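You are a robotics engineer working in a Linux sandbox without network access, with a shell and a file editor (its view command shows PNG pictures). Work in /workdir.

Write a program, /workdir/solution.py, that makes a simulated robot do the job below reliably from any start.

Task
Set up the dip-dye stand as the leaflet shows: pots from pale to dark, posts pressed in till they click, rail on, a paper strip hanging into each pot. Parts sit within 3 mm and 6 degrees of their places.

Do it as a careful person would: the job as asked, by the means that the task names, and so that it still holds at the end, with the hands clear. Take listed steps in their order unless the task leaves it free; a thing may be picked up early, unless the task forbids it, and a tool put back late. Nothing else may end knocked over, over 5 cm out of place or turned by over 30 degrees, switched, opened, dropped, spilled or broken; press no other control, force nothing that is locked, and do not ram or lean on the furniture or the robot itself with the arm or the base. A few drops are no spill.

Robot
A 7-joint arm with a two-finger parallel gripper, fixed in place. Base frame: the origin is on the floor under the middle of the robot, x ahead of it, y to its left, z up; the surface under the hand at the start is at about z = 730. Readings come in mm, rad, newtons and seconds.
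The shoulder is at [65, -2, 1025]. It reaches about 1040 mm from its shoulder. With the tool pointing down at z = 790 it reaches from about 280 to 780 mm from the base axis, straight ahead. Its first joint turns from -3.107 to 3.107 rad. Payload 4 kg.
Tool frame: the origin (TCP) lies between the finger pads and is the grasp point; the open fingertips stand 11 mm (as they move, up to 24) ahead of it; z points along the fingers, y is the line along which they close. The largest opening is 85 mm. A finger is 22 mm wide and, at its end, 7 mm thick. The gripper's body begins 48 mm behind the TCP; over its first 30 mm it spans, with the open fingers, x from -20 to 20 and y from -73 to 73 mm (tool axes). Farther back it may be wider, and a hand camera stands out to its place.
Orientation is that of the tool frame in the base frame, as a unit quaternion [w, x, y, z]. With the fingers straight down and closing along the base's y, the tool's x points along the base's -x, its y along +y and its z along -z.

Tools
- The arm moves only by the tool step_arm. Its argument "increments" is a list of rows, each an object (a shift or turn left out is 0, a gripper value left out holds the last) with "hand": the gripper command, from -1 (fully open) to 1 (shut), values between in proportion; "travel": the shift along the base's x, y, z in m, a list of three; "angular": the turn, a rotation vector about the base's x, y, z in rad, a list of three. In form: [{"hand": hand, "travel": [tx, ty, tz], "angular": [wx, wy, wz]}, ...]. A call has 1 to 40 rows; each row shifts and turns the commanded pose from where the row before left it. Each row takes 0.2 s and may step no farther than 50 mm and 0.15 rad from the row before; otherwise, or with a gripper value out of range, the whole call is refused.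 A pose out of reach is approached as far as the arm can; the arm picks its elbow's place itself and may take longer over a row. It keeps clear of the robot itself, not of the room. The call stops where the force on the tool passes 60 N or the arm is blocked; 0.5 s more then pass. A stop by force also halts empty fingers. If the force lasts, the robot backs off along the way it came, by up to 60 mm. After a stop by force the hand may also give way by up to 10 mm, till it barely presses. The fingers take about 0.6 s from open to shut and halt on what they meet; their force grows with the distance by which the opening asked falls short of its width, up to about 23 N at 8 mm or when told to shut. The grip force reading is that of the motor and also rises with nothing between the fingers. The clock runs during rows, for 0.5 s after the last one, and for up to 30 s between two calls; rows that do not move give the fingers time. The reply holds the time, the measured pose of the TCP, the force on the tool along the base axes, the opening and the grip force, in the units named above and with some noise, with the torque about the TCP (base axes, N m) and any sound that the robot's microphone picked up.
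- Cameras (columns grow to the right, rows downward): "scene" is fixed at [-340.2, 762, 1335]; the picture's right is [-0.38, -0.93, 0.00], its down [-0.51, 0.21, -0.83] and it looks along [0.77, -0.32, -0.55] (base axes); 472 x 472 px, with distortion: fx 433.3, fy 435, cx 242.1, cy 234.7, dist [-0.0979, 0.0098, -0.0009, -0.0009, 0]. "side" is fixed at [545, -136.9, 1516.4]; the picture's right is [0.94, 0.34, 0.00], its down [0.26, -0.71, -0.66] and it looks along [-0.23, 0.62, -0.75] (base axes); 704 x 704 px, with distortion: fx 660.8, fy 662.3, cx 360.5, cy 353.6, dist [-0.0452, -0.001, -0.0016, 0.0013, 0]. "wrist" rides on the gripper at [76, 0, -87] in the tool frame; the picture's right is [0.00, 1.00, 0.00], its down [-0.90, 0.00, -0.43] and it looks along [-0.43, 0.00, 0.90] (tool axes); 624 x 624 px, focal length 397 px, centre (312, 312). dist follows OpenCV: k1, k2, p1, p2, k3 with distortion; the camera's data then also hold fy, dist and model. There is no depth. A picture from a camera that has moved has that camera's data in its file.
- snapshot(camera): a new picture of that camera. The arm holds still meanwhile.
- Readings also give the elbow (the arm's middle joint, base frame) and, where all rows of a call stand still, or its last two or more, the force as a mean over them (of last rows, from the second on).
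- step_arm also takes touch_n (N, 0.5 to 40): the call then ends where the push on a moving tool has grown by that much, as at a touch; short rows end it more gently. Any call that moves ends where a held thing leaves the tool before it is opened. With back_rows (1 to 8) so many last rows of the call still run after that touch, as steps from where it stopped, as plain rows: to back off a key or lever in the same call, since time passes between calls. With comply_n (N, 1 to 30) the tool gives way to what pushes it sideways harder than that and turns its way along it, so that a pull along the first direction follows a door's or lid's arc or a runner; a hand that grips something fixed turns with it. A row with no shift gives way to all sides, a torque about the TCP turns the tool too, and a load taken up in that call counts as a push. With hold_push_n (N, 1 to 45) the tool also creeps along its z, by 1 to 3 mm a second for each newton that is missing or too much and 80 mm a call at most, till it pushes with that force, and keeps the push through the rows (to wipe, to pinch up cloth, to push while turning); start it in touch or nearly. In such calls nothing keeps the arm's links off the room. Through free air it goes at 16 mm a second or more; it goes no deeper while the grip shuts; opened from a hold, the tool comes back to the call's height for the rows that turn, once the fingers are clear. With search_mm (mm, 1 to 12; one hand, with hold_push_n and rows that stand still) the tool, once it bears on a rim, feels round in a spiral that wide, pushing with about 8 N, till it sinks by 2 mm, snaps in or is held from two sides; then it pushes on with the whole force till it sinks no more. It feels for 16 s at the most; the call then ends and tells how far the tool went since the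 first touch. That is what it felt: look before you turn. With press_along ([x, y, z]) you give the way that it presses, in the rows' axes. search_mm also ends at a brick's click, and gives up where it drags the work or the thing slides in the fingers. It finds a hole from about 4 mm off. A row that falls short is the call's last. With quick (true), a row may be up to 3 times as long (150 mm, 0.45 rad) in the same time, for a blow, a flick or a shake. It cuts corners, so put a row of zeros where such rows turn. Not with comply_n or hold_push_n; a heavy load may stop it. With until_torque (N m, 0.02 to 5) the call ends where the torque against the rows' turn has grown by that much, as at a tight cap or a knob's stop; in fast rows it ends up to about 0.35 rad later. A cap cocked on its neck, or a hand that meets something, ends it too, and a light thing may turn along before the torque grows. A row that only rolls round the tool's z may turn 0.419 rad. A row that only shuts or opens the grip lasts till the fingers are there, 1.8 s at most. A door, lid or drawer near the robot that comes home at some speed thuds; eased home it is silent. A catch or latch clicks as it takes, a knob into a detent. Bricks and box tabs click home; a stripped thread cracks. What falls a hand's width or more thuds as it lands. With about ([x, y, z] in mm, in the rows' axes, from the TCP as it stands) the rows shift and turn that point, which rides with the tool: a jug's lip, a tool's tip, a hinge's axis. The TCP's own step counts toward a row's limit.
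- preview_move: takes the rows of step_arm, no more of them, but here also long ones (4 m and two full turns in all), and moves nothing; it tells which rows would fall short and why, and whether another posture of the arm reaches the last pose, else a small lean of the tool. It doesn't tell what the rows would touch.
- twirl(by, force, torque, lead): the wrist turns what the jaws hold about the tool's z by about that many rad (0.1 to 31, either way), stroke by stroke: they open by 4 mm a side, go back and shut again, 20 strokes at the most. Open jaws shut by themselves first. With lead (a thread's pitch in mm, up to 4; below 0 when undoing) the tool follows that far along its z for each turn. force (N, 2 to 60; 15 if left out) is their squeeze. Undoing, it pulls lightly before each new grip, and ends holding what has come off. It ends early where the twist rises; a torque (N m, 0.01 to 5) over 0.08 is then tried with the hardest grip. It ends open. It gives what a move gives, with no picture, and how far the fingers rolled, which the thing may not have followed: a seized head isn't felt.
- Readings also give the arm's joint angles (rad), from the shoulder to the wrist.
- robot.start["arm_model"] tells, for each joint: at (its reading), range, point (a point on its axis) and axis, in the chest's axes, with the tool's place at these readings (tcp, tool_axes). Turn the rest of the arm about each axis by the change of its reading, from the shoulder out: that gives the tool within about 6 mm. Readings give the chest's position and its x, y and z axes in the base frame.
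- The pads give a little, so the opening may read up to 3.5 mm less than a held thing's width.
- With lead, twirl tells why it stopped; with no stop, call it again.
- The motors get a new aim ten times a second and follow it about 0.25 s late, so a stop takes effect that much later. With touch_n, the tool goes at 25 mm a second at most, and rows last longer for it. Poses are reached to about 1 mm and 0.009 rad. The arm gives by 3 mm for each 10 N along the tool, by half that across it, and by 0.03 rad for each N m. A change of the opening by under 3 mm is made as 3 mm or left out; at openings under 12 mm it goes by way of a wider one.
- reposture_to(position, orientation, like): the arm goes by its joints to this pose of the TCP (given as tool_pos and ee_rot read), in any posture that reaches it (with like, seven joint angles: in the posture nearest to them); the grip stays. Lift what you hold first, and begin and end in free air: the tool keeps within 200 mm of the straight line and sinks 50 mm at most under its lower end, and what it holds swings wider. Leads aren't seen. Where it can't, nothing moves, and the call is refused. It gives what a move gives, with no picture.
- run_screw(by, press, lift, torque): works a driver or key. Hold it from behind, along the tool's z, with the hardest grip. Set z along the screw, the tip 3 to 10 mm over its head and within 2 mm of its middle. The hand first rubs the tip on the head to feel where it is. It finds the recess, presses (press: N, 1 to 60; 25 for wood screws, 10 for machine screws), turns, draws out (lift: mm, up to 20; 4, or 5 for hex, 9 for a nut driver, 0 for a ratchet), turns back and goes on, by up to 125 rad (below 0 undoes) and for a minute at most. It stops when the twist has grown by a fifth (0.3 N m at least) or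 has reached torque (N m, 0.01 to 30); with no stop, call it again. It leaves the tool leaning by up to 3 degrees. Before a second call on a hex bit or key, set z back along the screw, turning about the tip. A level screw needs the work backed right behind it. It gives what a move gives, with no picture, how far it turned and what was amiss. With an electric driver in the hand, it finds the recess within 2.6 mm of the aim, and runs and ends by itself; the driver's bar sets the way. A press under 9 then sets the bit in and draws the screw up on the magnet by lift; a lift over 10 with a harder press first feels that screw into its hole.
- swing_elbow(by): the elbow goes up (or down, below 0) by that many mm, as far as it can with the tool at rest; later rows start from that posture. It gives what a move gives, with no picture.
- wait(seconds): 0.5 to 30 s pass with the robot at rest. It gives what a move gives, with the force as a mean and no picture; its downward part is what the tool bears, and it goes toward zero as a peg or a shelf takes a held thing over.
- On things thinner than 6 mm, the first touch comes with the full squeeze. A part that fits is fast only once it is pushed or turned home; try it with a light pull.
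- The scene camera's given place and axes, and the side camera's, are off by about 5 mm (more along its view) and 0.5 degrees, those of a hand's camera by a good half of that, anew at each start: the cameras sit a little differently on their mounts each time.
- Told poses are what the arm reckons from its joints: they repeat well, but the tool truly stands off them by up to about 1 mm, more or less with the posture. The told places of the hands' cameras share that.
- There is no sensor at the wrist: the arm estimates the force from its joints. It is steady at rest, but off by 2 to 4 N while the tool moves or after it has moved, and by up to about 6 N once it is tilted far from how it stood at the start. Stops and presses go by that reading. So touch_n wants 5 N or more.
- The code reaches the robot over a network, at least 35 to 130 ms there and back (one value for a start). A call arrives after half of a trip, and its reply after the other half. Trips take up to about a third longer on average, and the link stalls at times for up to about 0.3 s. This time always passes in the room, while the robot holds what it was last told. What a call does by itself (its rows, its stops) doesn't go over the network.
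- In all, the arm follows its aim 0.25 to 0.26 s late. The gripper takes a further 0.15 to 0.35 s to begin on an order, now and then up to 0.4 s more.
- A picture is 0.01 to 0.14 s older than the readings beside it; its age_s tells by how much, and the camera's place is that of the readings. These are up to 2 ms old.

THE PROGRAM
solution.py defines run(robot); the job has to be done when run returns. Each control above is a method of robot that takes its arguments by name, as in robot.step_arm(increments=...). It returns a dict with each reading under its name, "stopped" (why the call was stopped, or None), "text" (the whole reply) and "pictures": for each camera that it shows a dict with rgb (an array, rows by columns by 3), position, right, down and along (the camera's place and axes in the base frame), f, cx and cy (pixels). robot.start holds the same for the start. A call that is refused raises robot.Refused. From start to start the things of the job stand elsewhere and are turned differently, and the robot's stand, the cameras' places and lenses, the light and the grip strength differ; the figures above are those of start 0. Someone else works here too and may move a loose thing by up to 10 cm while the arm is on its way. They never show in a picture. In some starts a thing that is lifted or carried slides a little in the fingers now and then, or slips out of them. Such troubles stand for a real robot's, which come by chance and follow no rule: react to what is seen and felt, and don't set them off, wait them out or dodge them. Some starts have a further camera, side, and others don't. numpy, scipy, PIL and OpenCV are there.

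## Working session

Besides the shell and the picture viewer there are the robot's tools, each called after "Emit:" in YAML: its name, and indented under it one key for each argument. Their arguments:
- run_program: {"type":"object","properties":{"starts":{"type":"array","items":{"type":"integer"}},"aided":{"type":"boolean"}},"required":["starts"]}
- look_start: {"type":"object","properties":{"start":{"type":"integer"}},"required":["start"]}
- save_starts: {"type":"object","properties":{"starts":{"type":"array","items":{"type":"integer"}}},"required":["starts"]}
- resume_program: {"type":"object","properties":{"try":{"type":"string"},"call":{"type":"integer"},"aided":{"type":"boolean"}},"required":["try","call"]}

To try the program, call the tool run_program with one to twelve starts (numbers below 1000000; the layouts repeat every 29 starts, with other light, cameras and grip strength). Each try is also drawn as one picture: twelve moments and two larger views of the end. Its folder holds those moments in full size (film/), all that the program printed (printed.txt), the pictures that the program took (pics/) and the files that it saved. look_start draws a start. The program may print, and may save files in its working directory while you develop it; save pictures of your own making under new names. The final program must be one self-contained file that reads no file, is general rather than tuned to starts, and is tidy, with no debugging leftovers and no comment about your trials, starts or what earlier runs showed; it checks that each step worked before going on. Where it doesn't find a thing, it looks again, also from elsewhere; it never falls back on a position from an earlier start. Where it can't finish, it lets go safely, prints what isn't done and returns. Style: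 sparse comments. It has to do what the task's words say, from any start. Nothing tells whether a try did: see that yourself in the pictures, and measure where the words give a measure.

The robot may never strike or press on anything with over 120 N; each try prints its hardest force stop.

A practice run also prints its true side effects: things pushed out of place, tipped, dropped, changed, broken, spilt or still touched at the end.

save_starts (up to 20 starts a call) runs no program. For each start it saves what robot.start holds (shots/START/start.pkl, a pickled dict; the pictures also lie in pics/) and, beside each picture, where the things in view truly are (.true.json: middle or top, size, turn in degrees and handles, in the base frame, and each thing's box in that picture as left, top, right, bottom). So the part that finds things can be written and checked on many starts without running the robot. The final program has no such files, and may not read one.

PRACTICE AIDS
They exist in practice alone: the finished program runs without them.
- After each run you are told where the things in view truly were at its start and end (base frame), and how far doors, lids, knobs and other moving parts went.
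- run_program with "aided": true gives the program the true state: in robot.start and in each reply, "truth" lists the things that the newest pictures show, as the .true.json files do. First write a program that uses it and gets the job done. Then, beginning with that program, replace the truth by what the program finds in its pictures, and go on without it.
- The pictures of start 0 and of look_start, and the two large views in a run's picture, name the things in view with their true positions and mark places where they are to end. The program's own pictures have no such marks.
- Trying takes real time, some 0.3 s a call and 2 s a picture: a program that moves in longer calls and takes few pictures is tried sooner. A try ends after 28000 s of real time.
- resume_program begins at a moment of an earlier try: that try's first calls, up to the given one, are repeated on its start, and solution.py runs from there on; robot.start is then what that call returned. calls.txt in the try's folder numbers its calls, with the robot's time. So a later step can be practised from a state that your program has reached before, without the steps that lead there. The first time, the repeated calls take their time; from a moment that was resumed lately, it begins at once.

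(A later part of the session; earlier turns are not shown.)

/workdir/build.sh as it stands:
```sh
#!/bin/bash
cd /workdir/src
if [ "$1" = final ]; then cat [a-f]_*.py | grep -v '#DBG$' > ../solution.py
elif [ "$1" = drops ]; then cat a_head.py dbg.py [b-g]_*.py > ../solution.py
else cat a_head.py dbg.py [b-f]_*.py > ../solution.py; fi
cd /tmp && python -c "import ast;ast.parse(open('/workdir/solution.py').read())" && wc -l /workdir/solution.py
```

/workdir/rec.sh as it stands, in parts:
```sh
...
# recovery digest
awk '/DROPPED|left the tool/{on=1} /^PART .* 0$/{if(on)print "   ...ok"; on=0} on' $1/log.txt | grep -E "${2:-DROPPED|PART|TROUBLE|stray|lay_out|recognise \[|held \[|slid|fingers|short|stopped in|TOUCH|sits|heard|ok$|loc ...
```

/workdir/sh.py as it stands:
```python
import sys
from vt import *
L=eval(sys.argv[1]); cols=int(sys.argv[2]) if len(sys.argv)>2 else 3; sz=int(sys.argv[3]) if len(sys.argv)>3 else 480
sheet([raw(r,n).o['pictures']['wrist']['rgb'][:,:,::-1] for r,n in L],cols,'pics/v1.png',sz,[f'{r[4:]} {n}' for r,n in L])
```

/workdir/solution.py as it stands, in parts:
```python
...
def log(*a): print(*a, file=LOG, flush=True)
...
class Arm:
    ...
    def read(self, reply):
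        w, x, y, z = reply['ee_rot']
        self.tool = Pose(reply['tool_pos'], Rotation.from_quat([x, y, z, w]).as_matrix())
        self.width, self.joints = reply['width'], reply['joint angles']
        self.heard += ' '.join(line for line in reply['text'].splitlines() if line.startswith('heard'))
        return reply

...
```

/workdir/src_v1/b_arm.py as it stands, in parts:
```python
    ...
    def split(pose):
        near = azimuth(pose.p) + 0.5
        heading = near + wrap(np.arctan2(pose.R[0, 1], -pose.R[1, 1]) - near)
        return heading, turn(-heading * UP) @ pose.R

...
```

View /workdir/pics/v1.png

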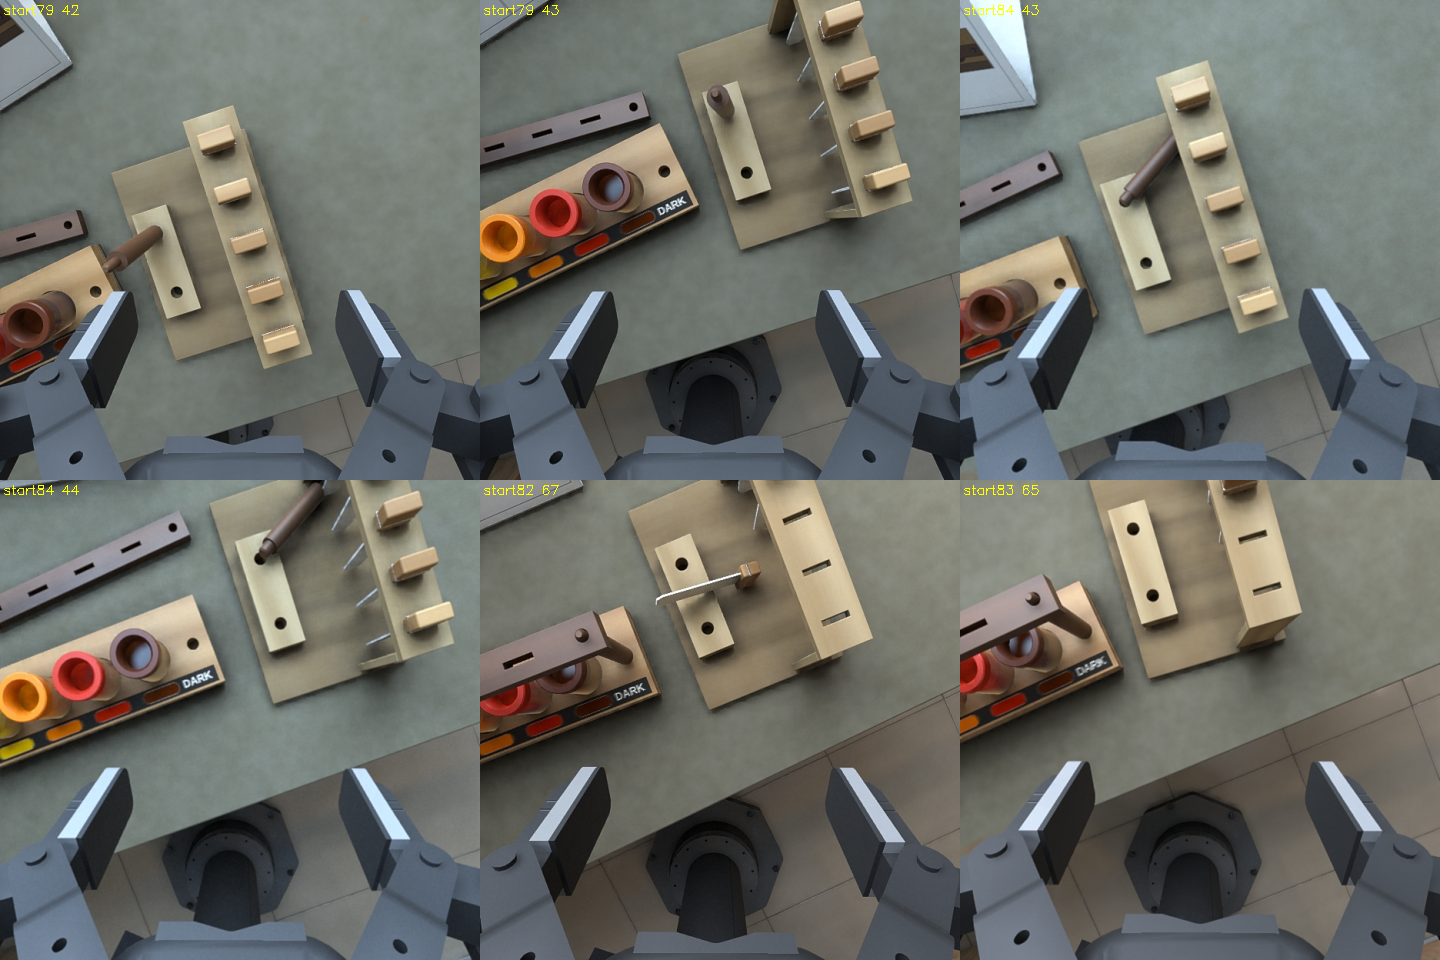

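```bash
cd /workdir && awk '/PIC 71 /{on=1} /PIC 83 /{on=0} on' runs/025_start83/log.txt | sed 's/ q \[.*\] t / t /; s/ err \[.* F / F /; s/np.float64//g; s/ \+/ /g' | grep -vE "base|steer|PIC" | cut -c1-220; python sh.py "[('025_start83',73),('025_start83',74),('025_start83',81)]"
```

```text
 recognise [727.1 254.4 850. ] yaw 37.40 tilt 0.00 seen 1.00 sup 0.87 [-0.1 0.1 0. ] TRUE paper [727.0, 253.0, 796.0] yaw -52.0 tilt 0
 send 11 {'touch_n': 8} None to [725.4 253.1 859.1] F [0.8, -0.2, 1.4] w 40.3 t 431.1 
 recognise [727. 254.3 849.4] yaw 37.47 tilt 0.03 seen 1.00 sup 0.87 [-0.1 -0.1 -0.6] TRUE paper [727.0, 253.0, 796.0] yaw -52.0 tilt 0
 fingers 21.5 w 28.1 22.2 F [0.5, 0.0, 0.8] [725.4 252.6 859.3] 
 send 7 {} None to [725.4 253.1 955.1] F [-0.3, -0.8, -1.7] w 28.1 t 434.4 
 send 14 {} None to [428.1 440.1 999.9] F [1.7, 0.0, -2.3] w 28.1 t 437.8 
 NEWPLACE paper strip [467.0, 484.0, 1004.0] -41.0 119 was [389.0, 480.0, 819.0]
 NEWPLACE paper strip [429.0, 441.0, 937.0] -43.0 0 was [467.0, 484.0, 1004.0]
 held [429. 441.5 990.7] yaw 46.40 tilt 0.28 seen 1.00 sup 0.51 [0.23 0.02 0.07] [ 0.03 -0.06 -0. ] TRUE paper [429.0, 441.0, 937.0] yaw -43.0 tilt 0
 slid [430.4 442.8 960.3] yaw 46.43 tilt 7.63 seen 1.00 sup 0.83 [ 2.03 -0.08 -30.36] [-0.11 7.84 0.04]
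 rail [429.8 442.3 853.4] yaw -43.38 tilt 0.00 seen 0.77 sup 0.61 TRUE slotted [430.0, 442.0, 847.0] yaw -43.0 tilt 0
 miss 13.61 above -28.1
 send 10 {'touch_n': 8} None to [ 423.1 435.2 1028.7] F [-1.0, 0.3, -1.9] w 28.1 t 442.3 
 NEWPLACE paper strip [461.0, 478.0, 1039.0] -41.0 127 was [429.0, 441.0, 937.0]
 NEWPLACE paper strip [429.0, 442.0, 966.0] -43.0 8 was [461.0, 478.0, 1039.0]
 held [429.1 441.8 989.2] yaw 46.58 tilt 0.22 seen 1.00 sup 0.81 [-0.12 -0.09 0.1 ] [-0.13 -0.01 0.03] TRUE paper [429.0, 442.0, 966.0] yaw -43.0 tilt 8
 rail [429.9 442.1 853.5] yaw -43.30 tilt 0.00 seen 0.75 sup 0.68 TRUE slotted [430.0, 442.0, 847.0] yaw -43.0 tilt 0
 miss 1.23 above -0.3
 send 2 {} None to [ 423.3 435.1 1007.7] F [-0.6, 0.0, 0.3] w 28.1 t 443.6 
 send 1 {} None to [ 423.8 436.2 1005.3] F [0.0, -1.1, -0.1] w 28.1 t 444.3 
 send 29 {'touch_n': 7} None to [423.8 436.2 906.8] F [-0.1, -2.6, -0.6] w 28.1 t 448.1 stopped in row 16: TOUCH
 short 56.6 miss 0.98
 send 6 {} None to [ 423.3 435.1 1017.5] F [0.2, -0.8, -2.5] w 28.1 t 449.8 
 NEWPLACE paper strip [462.0, 479.0, 1029.0] -41.0 127 was [429.0, 442.0, 966.0]
 NEWPLACE paper strip [430.0, 442.0, 955.0] -43.0 8 was [462.0, 479.0, 1029.0]
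 held [430.2 441.8 978.8] yaw 46.60 tilt 0.57 seen 1.00 sup 0.87 [ 0.19 -0.04 0.19] [-0.06 0.1 0.02] TRUE paper [430.0, 442.0, 955.0] yaw -43.0 tilt 8
 rail [429.7 442.2 853.5] yaw -43.19 tilt 0.00 seen 0.73 sup 0.74 TRUE slotted [430.0, 442.0, 847.0] yaw -43.0 tilt 0
 miss 1.67 above 0.4
 send 1 {} None to [ 423. 435. 1007.6] F [-0.7, -0.6, 0.0] w 28.1 t 450.8 
 send 1 {} None to [ 423.2 435.4 1004.6] F [0.0, -1.7, -0.3] w 28.1 t 451.6 
 send 1 {} None to [ 422.9 434.8 1003.5] F [0.1, 0.4, -0.8] w 28.1 t 452.4 
 send 1 {} None to [ 423.1 435.4 1003.4] F [0.8, -0.8, -1.0] w 28.1 t 453.2 
 send 1 {} None to [ 423.4 434.8 1002.8] F [0.9, -0.9, -1.0] w 28.1 t 454.0 
 send 29 {'touch_n': 7} None to [422.7 435.6 906.6] F [-2.5, 0.7, 0.9] w 28.1 t 457.5 stopped in row 15: TOUCH
 short 56.5 miss 0.47
 send 7 {} None to [ 423. 435. 1028.6] F [0.0, -0.7, -1.0] w 28.1 t 459.5 
 held [429.2 441.9 990.5] yaw 47.11 tilt 0.11 seen 1.00 sup 0.84 [ 0.21 -0.04 0.24] [-0.06 0.11 0.01] TRUE paper [429.0, 442.0, 967.0] yaw -43.0 tilt 7
 rail [429.7 442.2 853.4] yaw -43.33 tilt 0.00 seen 0.75 sup 0.75 TRUE slotted [430.0, 442.0, 847.0] yaw -43.0 tilt 0
 miss 0.42 above 1.1
 send 2 {} None to [ 422.8 434.8 1007.1] F [-1.9, -0.4, 0.9] w 28.1 t 460.7 
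 send 1 {} None to [ 422.9 435.1 1004.2] F [-0.6, -1.9, -2.0] w 28.1 t 461.5 
 send 29 {'touch_n': 7} None to [422.9 435.1 906.4] F [-0.7, -0.7, 0.6] w 28.1 t 465.1 stopped in row 15: TOUCH
 short 57.0 miss 0.52
 send 6 {} None to [ 422.8 434.8 1016.9] F [-0.4, -0.3, -2.2] w 28.1 t 466.9 
 held [428.8 441.6 979. ] yaw 46.48 tilt 0.18 seen 1.00 sup 0.87 [ 0.04 -0.03 0.31] [-0.05 -0.04 0.02] TRUE paper [428.0, 442.0, 955.0] yaw -44.0 tilt 7
 rail [429.7 442.3 853.4] yaw -43.27 tilt 0.00 seen 0.74 sup 0.73 TRUE slotted [430.0, 442.0, 847.0] yaw -43.0 tilt 0
 miss 1.03 above 0.7
 send 1 {} None to [ 422.8 434.9 1006.9] F [-0.4, 0.8, 1.2] w 28.1 t 467.9 
 send 1 {} None to [ 423.4 435.2 1004.5] F [-2.1, -2.2, 0.1] w 28.1 t 468.7 
 send 1 {} None to [ 423.2 435.2 1003.4] F [-1.2, -1.7, -0.4] w 28.1 t 469.4 
 send 29 {'touch_n': 7} None to [423.2 435.2 906.1] F [-1.6, -0.4, 0.8] w 28.1 t 473.1 stopped in row 15: TOUCH
 short 57.0 miss 2.1
 send 7 {} None to [ 422.8 434.9 1027.9] F [-0.6, -0.6, -2.2] w 28.1 t 475.1 
 held [429.7 442. 989.9] yaw 46.67 tilt 0.40 seen 1.00 sup 0.91 [-0.17 -0.05 0.22] [-0.07 0.18 0.03] TRUE paper [429.0, 441.0, 966.0] yaw -44.0 tilt 6
 rail [429.7 442.1 853.5] yaw -43.25 tilt 0.00 seen 0.75 sup 0.74 TRUE slotted [430.0, 442.0, 847.0] yaw -43.0 tilt 0
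 miss 0.89 above 0.5
 send 2 {} None to [ 422.8 434.7 1006.7] F [0.2, -1.1, -2.1] w 28.1 t 476.3 
 send 1 {} None to [ 423.2 435.3 1003.9] F [-1.2, -1.2, 0.5] w 28.1 t 477.1 
 send 1 {} None to [ 422.8 435.4 1002.9] F [0.3, 0.6, -1.5] w 28.1 t 477.8 
 send 29 {'touch_n': 7} None to [422.8 435.4 905.9] F [-0.5, 0.1, -0.8] w 28.1 t 481.4 stopped in row 15: TOUCH
 short 57.4 miss 0.8
 send 6 {} None to [ 422.8 434.7 1016.5] F [-1.3, -0.4, -1.3] w 28.1 t 483.2 
 held [429.5 441.5 978.1] yaw 46.66 tilt 0.19 seen 1.00 sup 0.89 [-0.07 -0.03 0.21] [-0.04 0. 0.03] TRUE paper [428.0, 441.0, 953.0] yaw -44.0 tilt 6
 rail [429.9 442.2 853.4] yaw -43.28 tilt 0.00 seen 0.74 sup 0.71 TRUE slotted [430.0, 442.0, 847.0] yaw -43.0 tilt 0
 miss 0.47 above -0.1
 send 1 {} None to [ 423. 434.9 1006.4] F [-0.5, -1.4, 0.6] w 28.1 t 484.2 
 send 1 {} None to [ 423.4 435.2 1003.6] F [-2.7, -0.4, 0.9] w 28.1 t 485.0 
 send 29 {'touch_n': 7} None to [423.4 435.2 905.8] F [0.8, 0.0, 2.1] w 28.1 t 488.7 stopped in row 15: TOUCH
 short 57.9 miss 0.2
 send 7 {} None to [ 423. 434.9 1027.4] F [-0.9, 0.0, -1.5] w 28.1 t 490.7 
 held [429.9 442.6 989.1] yaw 47.22 tilt 0.33 seen 1.00 sup 0.91 [ 0.62 -0.03 0.03] [-0.05 -0.07 0.02] TRUE paper [428.0, 441.0, 965.0] yaw -43.0 tilt 5
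 rail [429.8 442.2 853.4] yaw -43.26 tilt 0.00 seen 0.74 sup 0.71 TRUE slotted [430.0, 442.0, 847.0] yaw -43.0 tilt 0
 miss 0.79 above -0.2
 send 2 {} None to [ 422.5 434.5 1006.3] F [-0.9, -2.6, -0.7] w 28.1 t 491.9 
 send 1 {} None to [ 422.5 434.8 1003.9] F [0.0, 0.2, -0.8] w 28.1 t 492.7 
 send 29 {'touch_n': 7} None to [422.5 434.8 905.4] F [-1.2, 0.1, 0.4] w 28.1 t 496.4 stopped in row 16: TOUCH
 short 56.9 miss 0.43
 send 6 {} None to [ 422.5 434.5 1016.1] F [-1.2, 0.1, -2.1] w 28.1 t 498.1 
 held [429.8 442.2 978.4] yaw 46.68 tilt 0.52 seen 1.00 sup 0.98 [-0.1 -0.01 -0.03] [-0.02 0.17 0.01] TRUE paper [427.0, 440.0, 954.0] yaw -44.0 tilt 4
 rail [429.7 442.3 853.4] yaw -43.30 tilt 0.00 seen 0.74 sup 0.72 TRUE slotted [430.0, 442.0, 847.0] yaw -43.0 tilt 0
 miss 0.96 above 0.3
 send 1 {} None to [ 422.4 434.5 1006.4] F [-0.2, -0.4, 0.8] w 28.1 t 499.3 
 send 1 {} None to [ 422.3 434.8 1003.1] F [-1.3, 0.3, -0.6] w 28.1 t 500.1 
 send 29 {'touch_n': 7} None to [422.3 434.8 904.7] F [-0.9, -0.4, -0.8] w 28.1 t 506.5 
 short -6.3 miss 0.8
 send 1 {} None to [421.8 434.4 906.2] F [-0.3, 1.8, -1.8] w 28.1 t 507.4 
 send 1 {} None to [421.8 434. 906. ] F [-0.2, 2.1, -1.1] w 28.1 t 508.1 
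 fingers 40.0 w 40.0 0.1 F [-0.8, -1.2, -1.3] [421.3 434.3 906.6] 
 send 3 {} None to [421.8 434. 961. ] F [-1.2, -1.2, -2.1] w 40.0 t 510.5 
 NEWPLACE paper strip [454.0, 473.0, 776.0] -37.0 32 was [430.0, 442.0, 955.0]
 NEWPLACE paper strip [428.0, 441.0, 819.0] -43.0 0 was [454.0, 473.0, 776.0]
 rail [428.5 442.1 853.9] yaw -43.20 tilt 0.01 seen 0.62 sup 0.85 TRUE slotted [429.0, 441.0, 847.0] yaw -43.0 tilt 0
 sits [428.9 442.7 874.1] yaw 46.20 tilt 0.01 seen 1.00 sup 0.67 [0.71 0.16 0.21] [-0.59 0. ] TRUE paper [428.0, 441.0, 819.0] yaw -43.0 tilt 0
PART strip 4 0
 send 11 {} 40.0 to [757.4 278.1 913.9] F [-2.1, 0.0, -0.5] w 40.0 t 513.5 
```

View /workdir/pics/v1.png

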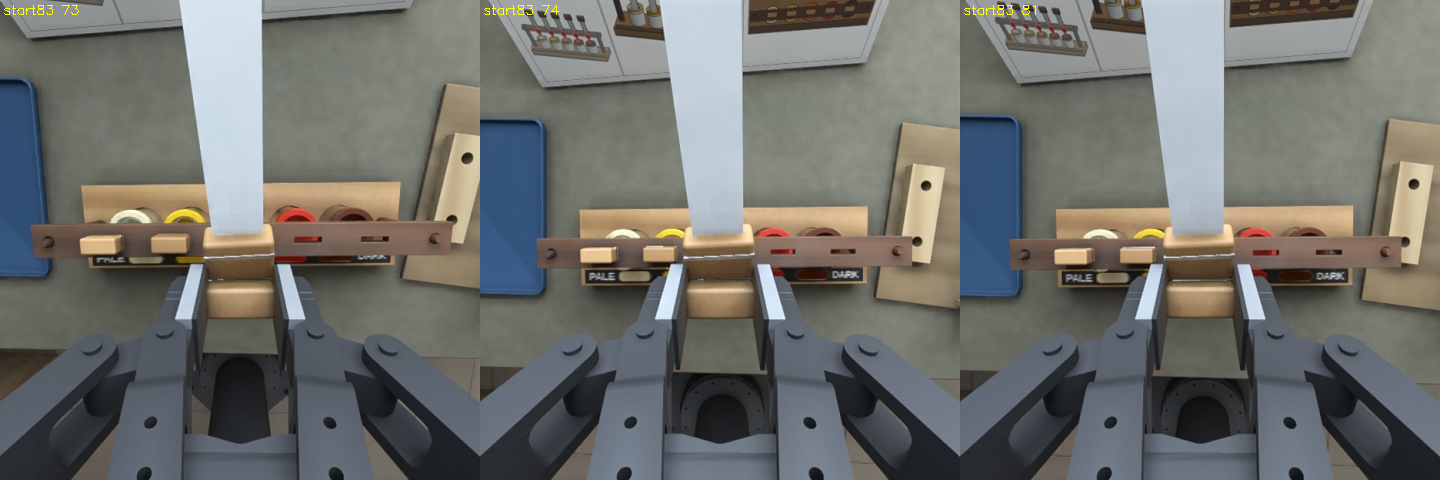

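```bash
cd /workdir && ./build.sh final && python -m pyflakes solution.py 2>&1 | head; python - <<'EOF'
import ast,re,collections
src=open('/workdir/solution.py').read()
t=ast.parse(src)
defs=[n.name for n in ast.walk(t) if isinstance(n,(ast.FunctionDef,ast.ClassDef))]
for n in ast.walk(t):
    if isinstance(n,ast.Assign):
        for tg in n.targets:
            for x in ast.walk(tg):
                if isinstance(x,ast.Name): defs.append(x.id)
                if isinstance(x,ast.Attribute): defs.append(x.attr)
for d in sorted(set(defs)):
    c=len(re.findall(r'\b'+d+r'\b',src))
    if c<=defs.count(d): print('unused',d)
print(max(map(len,src.split('\n'))), collections.Counter(len(l)//10*10 for l in src.split('\n') if len(l)>120))
print([i for i,l in enumerate(src.split('\n')) if 'log(' in l or 'DBG' in l or 'truth' in l])
print([m.start() for m in re.finditer(r'\n\n\n\n',src)])
EOF
```

```text
1240 /workdir/solution.py
python3.13: No module named pyflakes
unused __call__
unused __matmul__
148 Counter({120: 16, 130: 10, 140: 8})
[604, 674]
[2802, 30939]
```

```bash
cd /workdir && sed -n '100,112p;605p;675p' solution.py; python - <<'EOF'
src=open('/workdir/solution.py').read()
print(src[30939-200:30939+200])
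for i,l in enumerate(src.split('\n')):
    if len(l)>125: print(i+1,len(l),l)
EOF
cat src/mech.py | head -5; ls src/[a-f]_*
```

```text
        return np.arctan2(self.R[1, 0], self.R[0, 0])

    @property
    def tilt(self):
        return np.arccos(np.clip(self.R[2, 2], -1, 1))



def hand_for(opening):
    return float(np.clip(1 - opening / 42.5, -1, 1))


def strain(tool, margin=12):
    tone = np.log(rgb + 25)
        return (off_hue * min(saturation, own) / 0.07) ** 2 + ((own - saturation) / 0.12) ** 2 + (np.log(max(rgb) / brightness) / 0.25) ** 2
rt)
            misfits.append(misfit[ok])
        state += robust_solve(np.vstack(rows), np.concatenate(misfits), reach, stiffness, state)
    return state[:6], base.nudged(state[6:12]), min(support)



def facing(pose):
    """The same pose or its half turn, whichever the wrist reaches better."""
    return pose.turned(np.pi * round(wrap(azimuth(pose.p) + 0.5 - pose.yaw) / np.pi))


class Thing:
213 146                 self.read(self.robot.reposture_to(position=rest.p.tolist(), orientation=[w, x, y, z], like=[float(way), 0.35, 0, 1.4, 0, 1.4, 0]))
262 132         sides.append(line([x + s * a, y - b + corner, z], [x + s * a, y + b - corner, z], [s * way, 0, 0], end_step or step, shade))
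280 126     + [circle(x + s * 13.7, SWATCH_Y, 0, 6.3, 12, 1)[[0, 1, 11] if s > 0 else [5, 6, 7]] for x in SEATS[:4] for s in (-1, 1)])
286 129 HOLDER_EDGES = np.vstack([rectangle(0, 0, 6, 160, 230, 7), rectangle(-48, 0, 24, 40, 120, 4), rectangle(45, 0, 100, 44, 220, 4)])
318 146                               mirrored(1, [(23, 10.5), (102, 10.5), (108.3, 5.5), (108.3, 0)], 3, 1), mirrored(6, [(19.6, 8), (19.6, 0)], 2, -1)])
352 139     edges = [flanks(eye, 9, 1 - POST_BODY, -1, 3.5), flanks(eye, 4, 2, PIN - 5, 2), flanks(eye, 6, 2 - POST_BODY - PEG, -POST_BODY - 3, 2)]
383 136                      + [line([0.7, s * 5.8, 0.8 - STRIP_LENGTH], [0.7, s * 9.2, 4.2 - STRIP_LENGTH], [0, s, -1], 0.8) for s in (-1, 1)])
397 143         solids.append(np.vstack([block((-19, 19), (s * (half + 2), s * (half + 45)), (tip - 44,)), block((-19, 19), (s * 8, s * 73), (-60,))]))
407 135     side = np.vstack([filled((-11, 11), (half, half + 7), (tip - 38, tip)), filled((-13, 13), (half, half + 16), (tip - 45, tip - 20)),
409 131     return np.vstack([side, side * [1, -1, 1], filled((-20, 20), (-66, 66), (-78, -48)), filled((50, 100), (-24, 24), (-125, -75))]
414 127     """How far the points keep from obstacles, each a rounded block (pose of its top, half sides, radius) down to the table."""
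496 148                     pose = self.best(edges, [pose.turned(flip).shifted(shift * pose.R[:, 0]) for flip in (0, np.pi) for shift in range(-24, 25, 2)])
675 140         return (off_hue * min(saturation, own) / 0.07) ** 2 + ((own - saturation) / 0.12) ** 2 + (np.log(max(rgb) / brightness) / 0.25) ** 2
726 135         return min((Pose(pose(self.grip) - R @ self.pad, R) for R in turns), key=lambda tool: effort(tool, max(self.hover, self.draw)))
821 142             Lying(EDGEWISE_STRIP_EDGES, ended(EDGEWISE_STRIP_EDGES, 1.5, 0, STRIP_LENGTH), (50, 0.03, 200), 13, 12, 7, (10,), np.radians(35))]
870 134         self.arm.travel(min((Pose(point - R @ (distance * CAMERA_AXIS + CAMERA_AT), R) for R in turns), key=effort), SAFE, opening=85)
899 137             pictures += [self.look_at(self.base.p, heading + swing, distance) for swing, distance in ((-1.2, 260), (0, 230), (1.2, 260))]
915 137             rail = picture.without(self.solids(RAIL_TOP + 10)).fit(RAIL_EDGES, base @ RAIL.place, spread(1, 0.5, 0.05, 0.3), (4, 2.5, 2))
1016 128         spots = [tray @ Pose.level(x, 0, TRAY_FLOOR + way.rise, yaw) @ Pose([-50, 0, 0]) for x in (-20, 20) for yaw in way.yaws]
1017 144         spot = min(spots, key=lambda spot: self.trouble_with(way.low_grasp(spot), way.opening, 25) + 30 * abs(wrap(spot.yaw - azimuth(spot.p))))
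1018 136         grips = [(along, heading, lean) for along in way.grips for heading in (0, np.pi) for lean in np.radians(np.arange(-60, 61, 10))]
1162 126         return seen.support > part.proof * 0.9 and np.linalg.norm(off.p) < 3 and max(abs(off.yaw), off.tilt) < np.radians(5.5)
1196 141                 arm.travel(goal.lifted(self.held.draw), max(part.level + np.linalg.norm(self.hold(part.feet.mean(0))), SAFE), step=part.pace)

def view(target, heading, lean, dist):
    R = attitude(heading, lean)
    return Pose(np.array(target) - R @ (dist * CAMERA_AXIS + CAMERA_AT), R)

src/a_head.py
src/b_arm.py
src/c_shapes.py
src/d_vision.py
src/e_parts.py
src/f_job.py
```

```bash
cd /workdir && cp -r src src_before_tidy && cat build.sh >/dev/null && python - <<'EOF'
import re
src=open('/workdir/solution.py').read()
for i,l in enumerate(src.split('\n')):
    if 120<len(l)<=125: print(i+1,len(l),l)
EOF
```

```text
236 121 # An edge is a row of: point, tangent, the way out of its face, and +1 or -1 if that face is the brighter or darker side.
290 123 # The origins: base, rail, pot and clip at the middle of their tops, a post at its shoulder, holder and tray at their feet.
295 125 # The middle of the top and the half sides of what the hand must keep clear of: base, leaflet and table; the holder's pieces.
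494 122                 pose = self.best(edges, [Pose(flat.p + ray * dz / ray[2], R) for dz in range(-24, 40, 4) for R in slopes])
594 123         worth = np.where((peak > left) & (peak >= right) & (peak > 7), np.sqrt(peak), 0) * np.exp(-0.5 * (at / reach) ** 2)
782 124         return next((found[j] for i, j in zip(*linear_sum_assignment(costs)) if pots[i] is self and costs[i, j] < 40), None)
793 123     ways = [Lying(lying_post_edges, ended(lying_post_edges([43, 0, 1000]), 9, 0, POST_BODY), tone, 9, 18, 0, (12, 43, 74))]
820 121     ways = [Lying(FLAT_STRIP_EDGES, ended(FLAT_STRIP_EDGES, 10, 0, STRIP_LENGTH), (50, 0.03, 235), 6, 27.5, 21.5, (10,)),
825 121 POSTS = [Post(f'the post at the {end} end', x, POST_BODY, np.pi / 2) for end, x in (('pale', -POST_X), ('dark', POST_X))]
885 121                 for _, pose in picture.search(BASE_EDGES, [*self.robot.start['tool_pos'][:2], BASE_TOP], 600, yaws, 4.0):
1072 122             seen = max([first] + [picture.fit(part.held_edges, slide, freedom, (5, 3, 2)) for slide in slides], key=worth)
```

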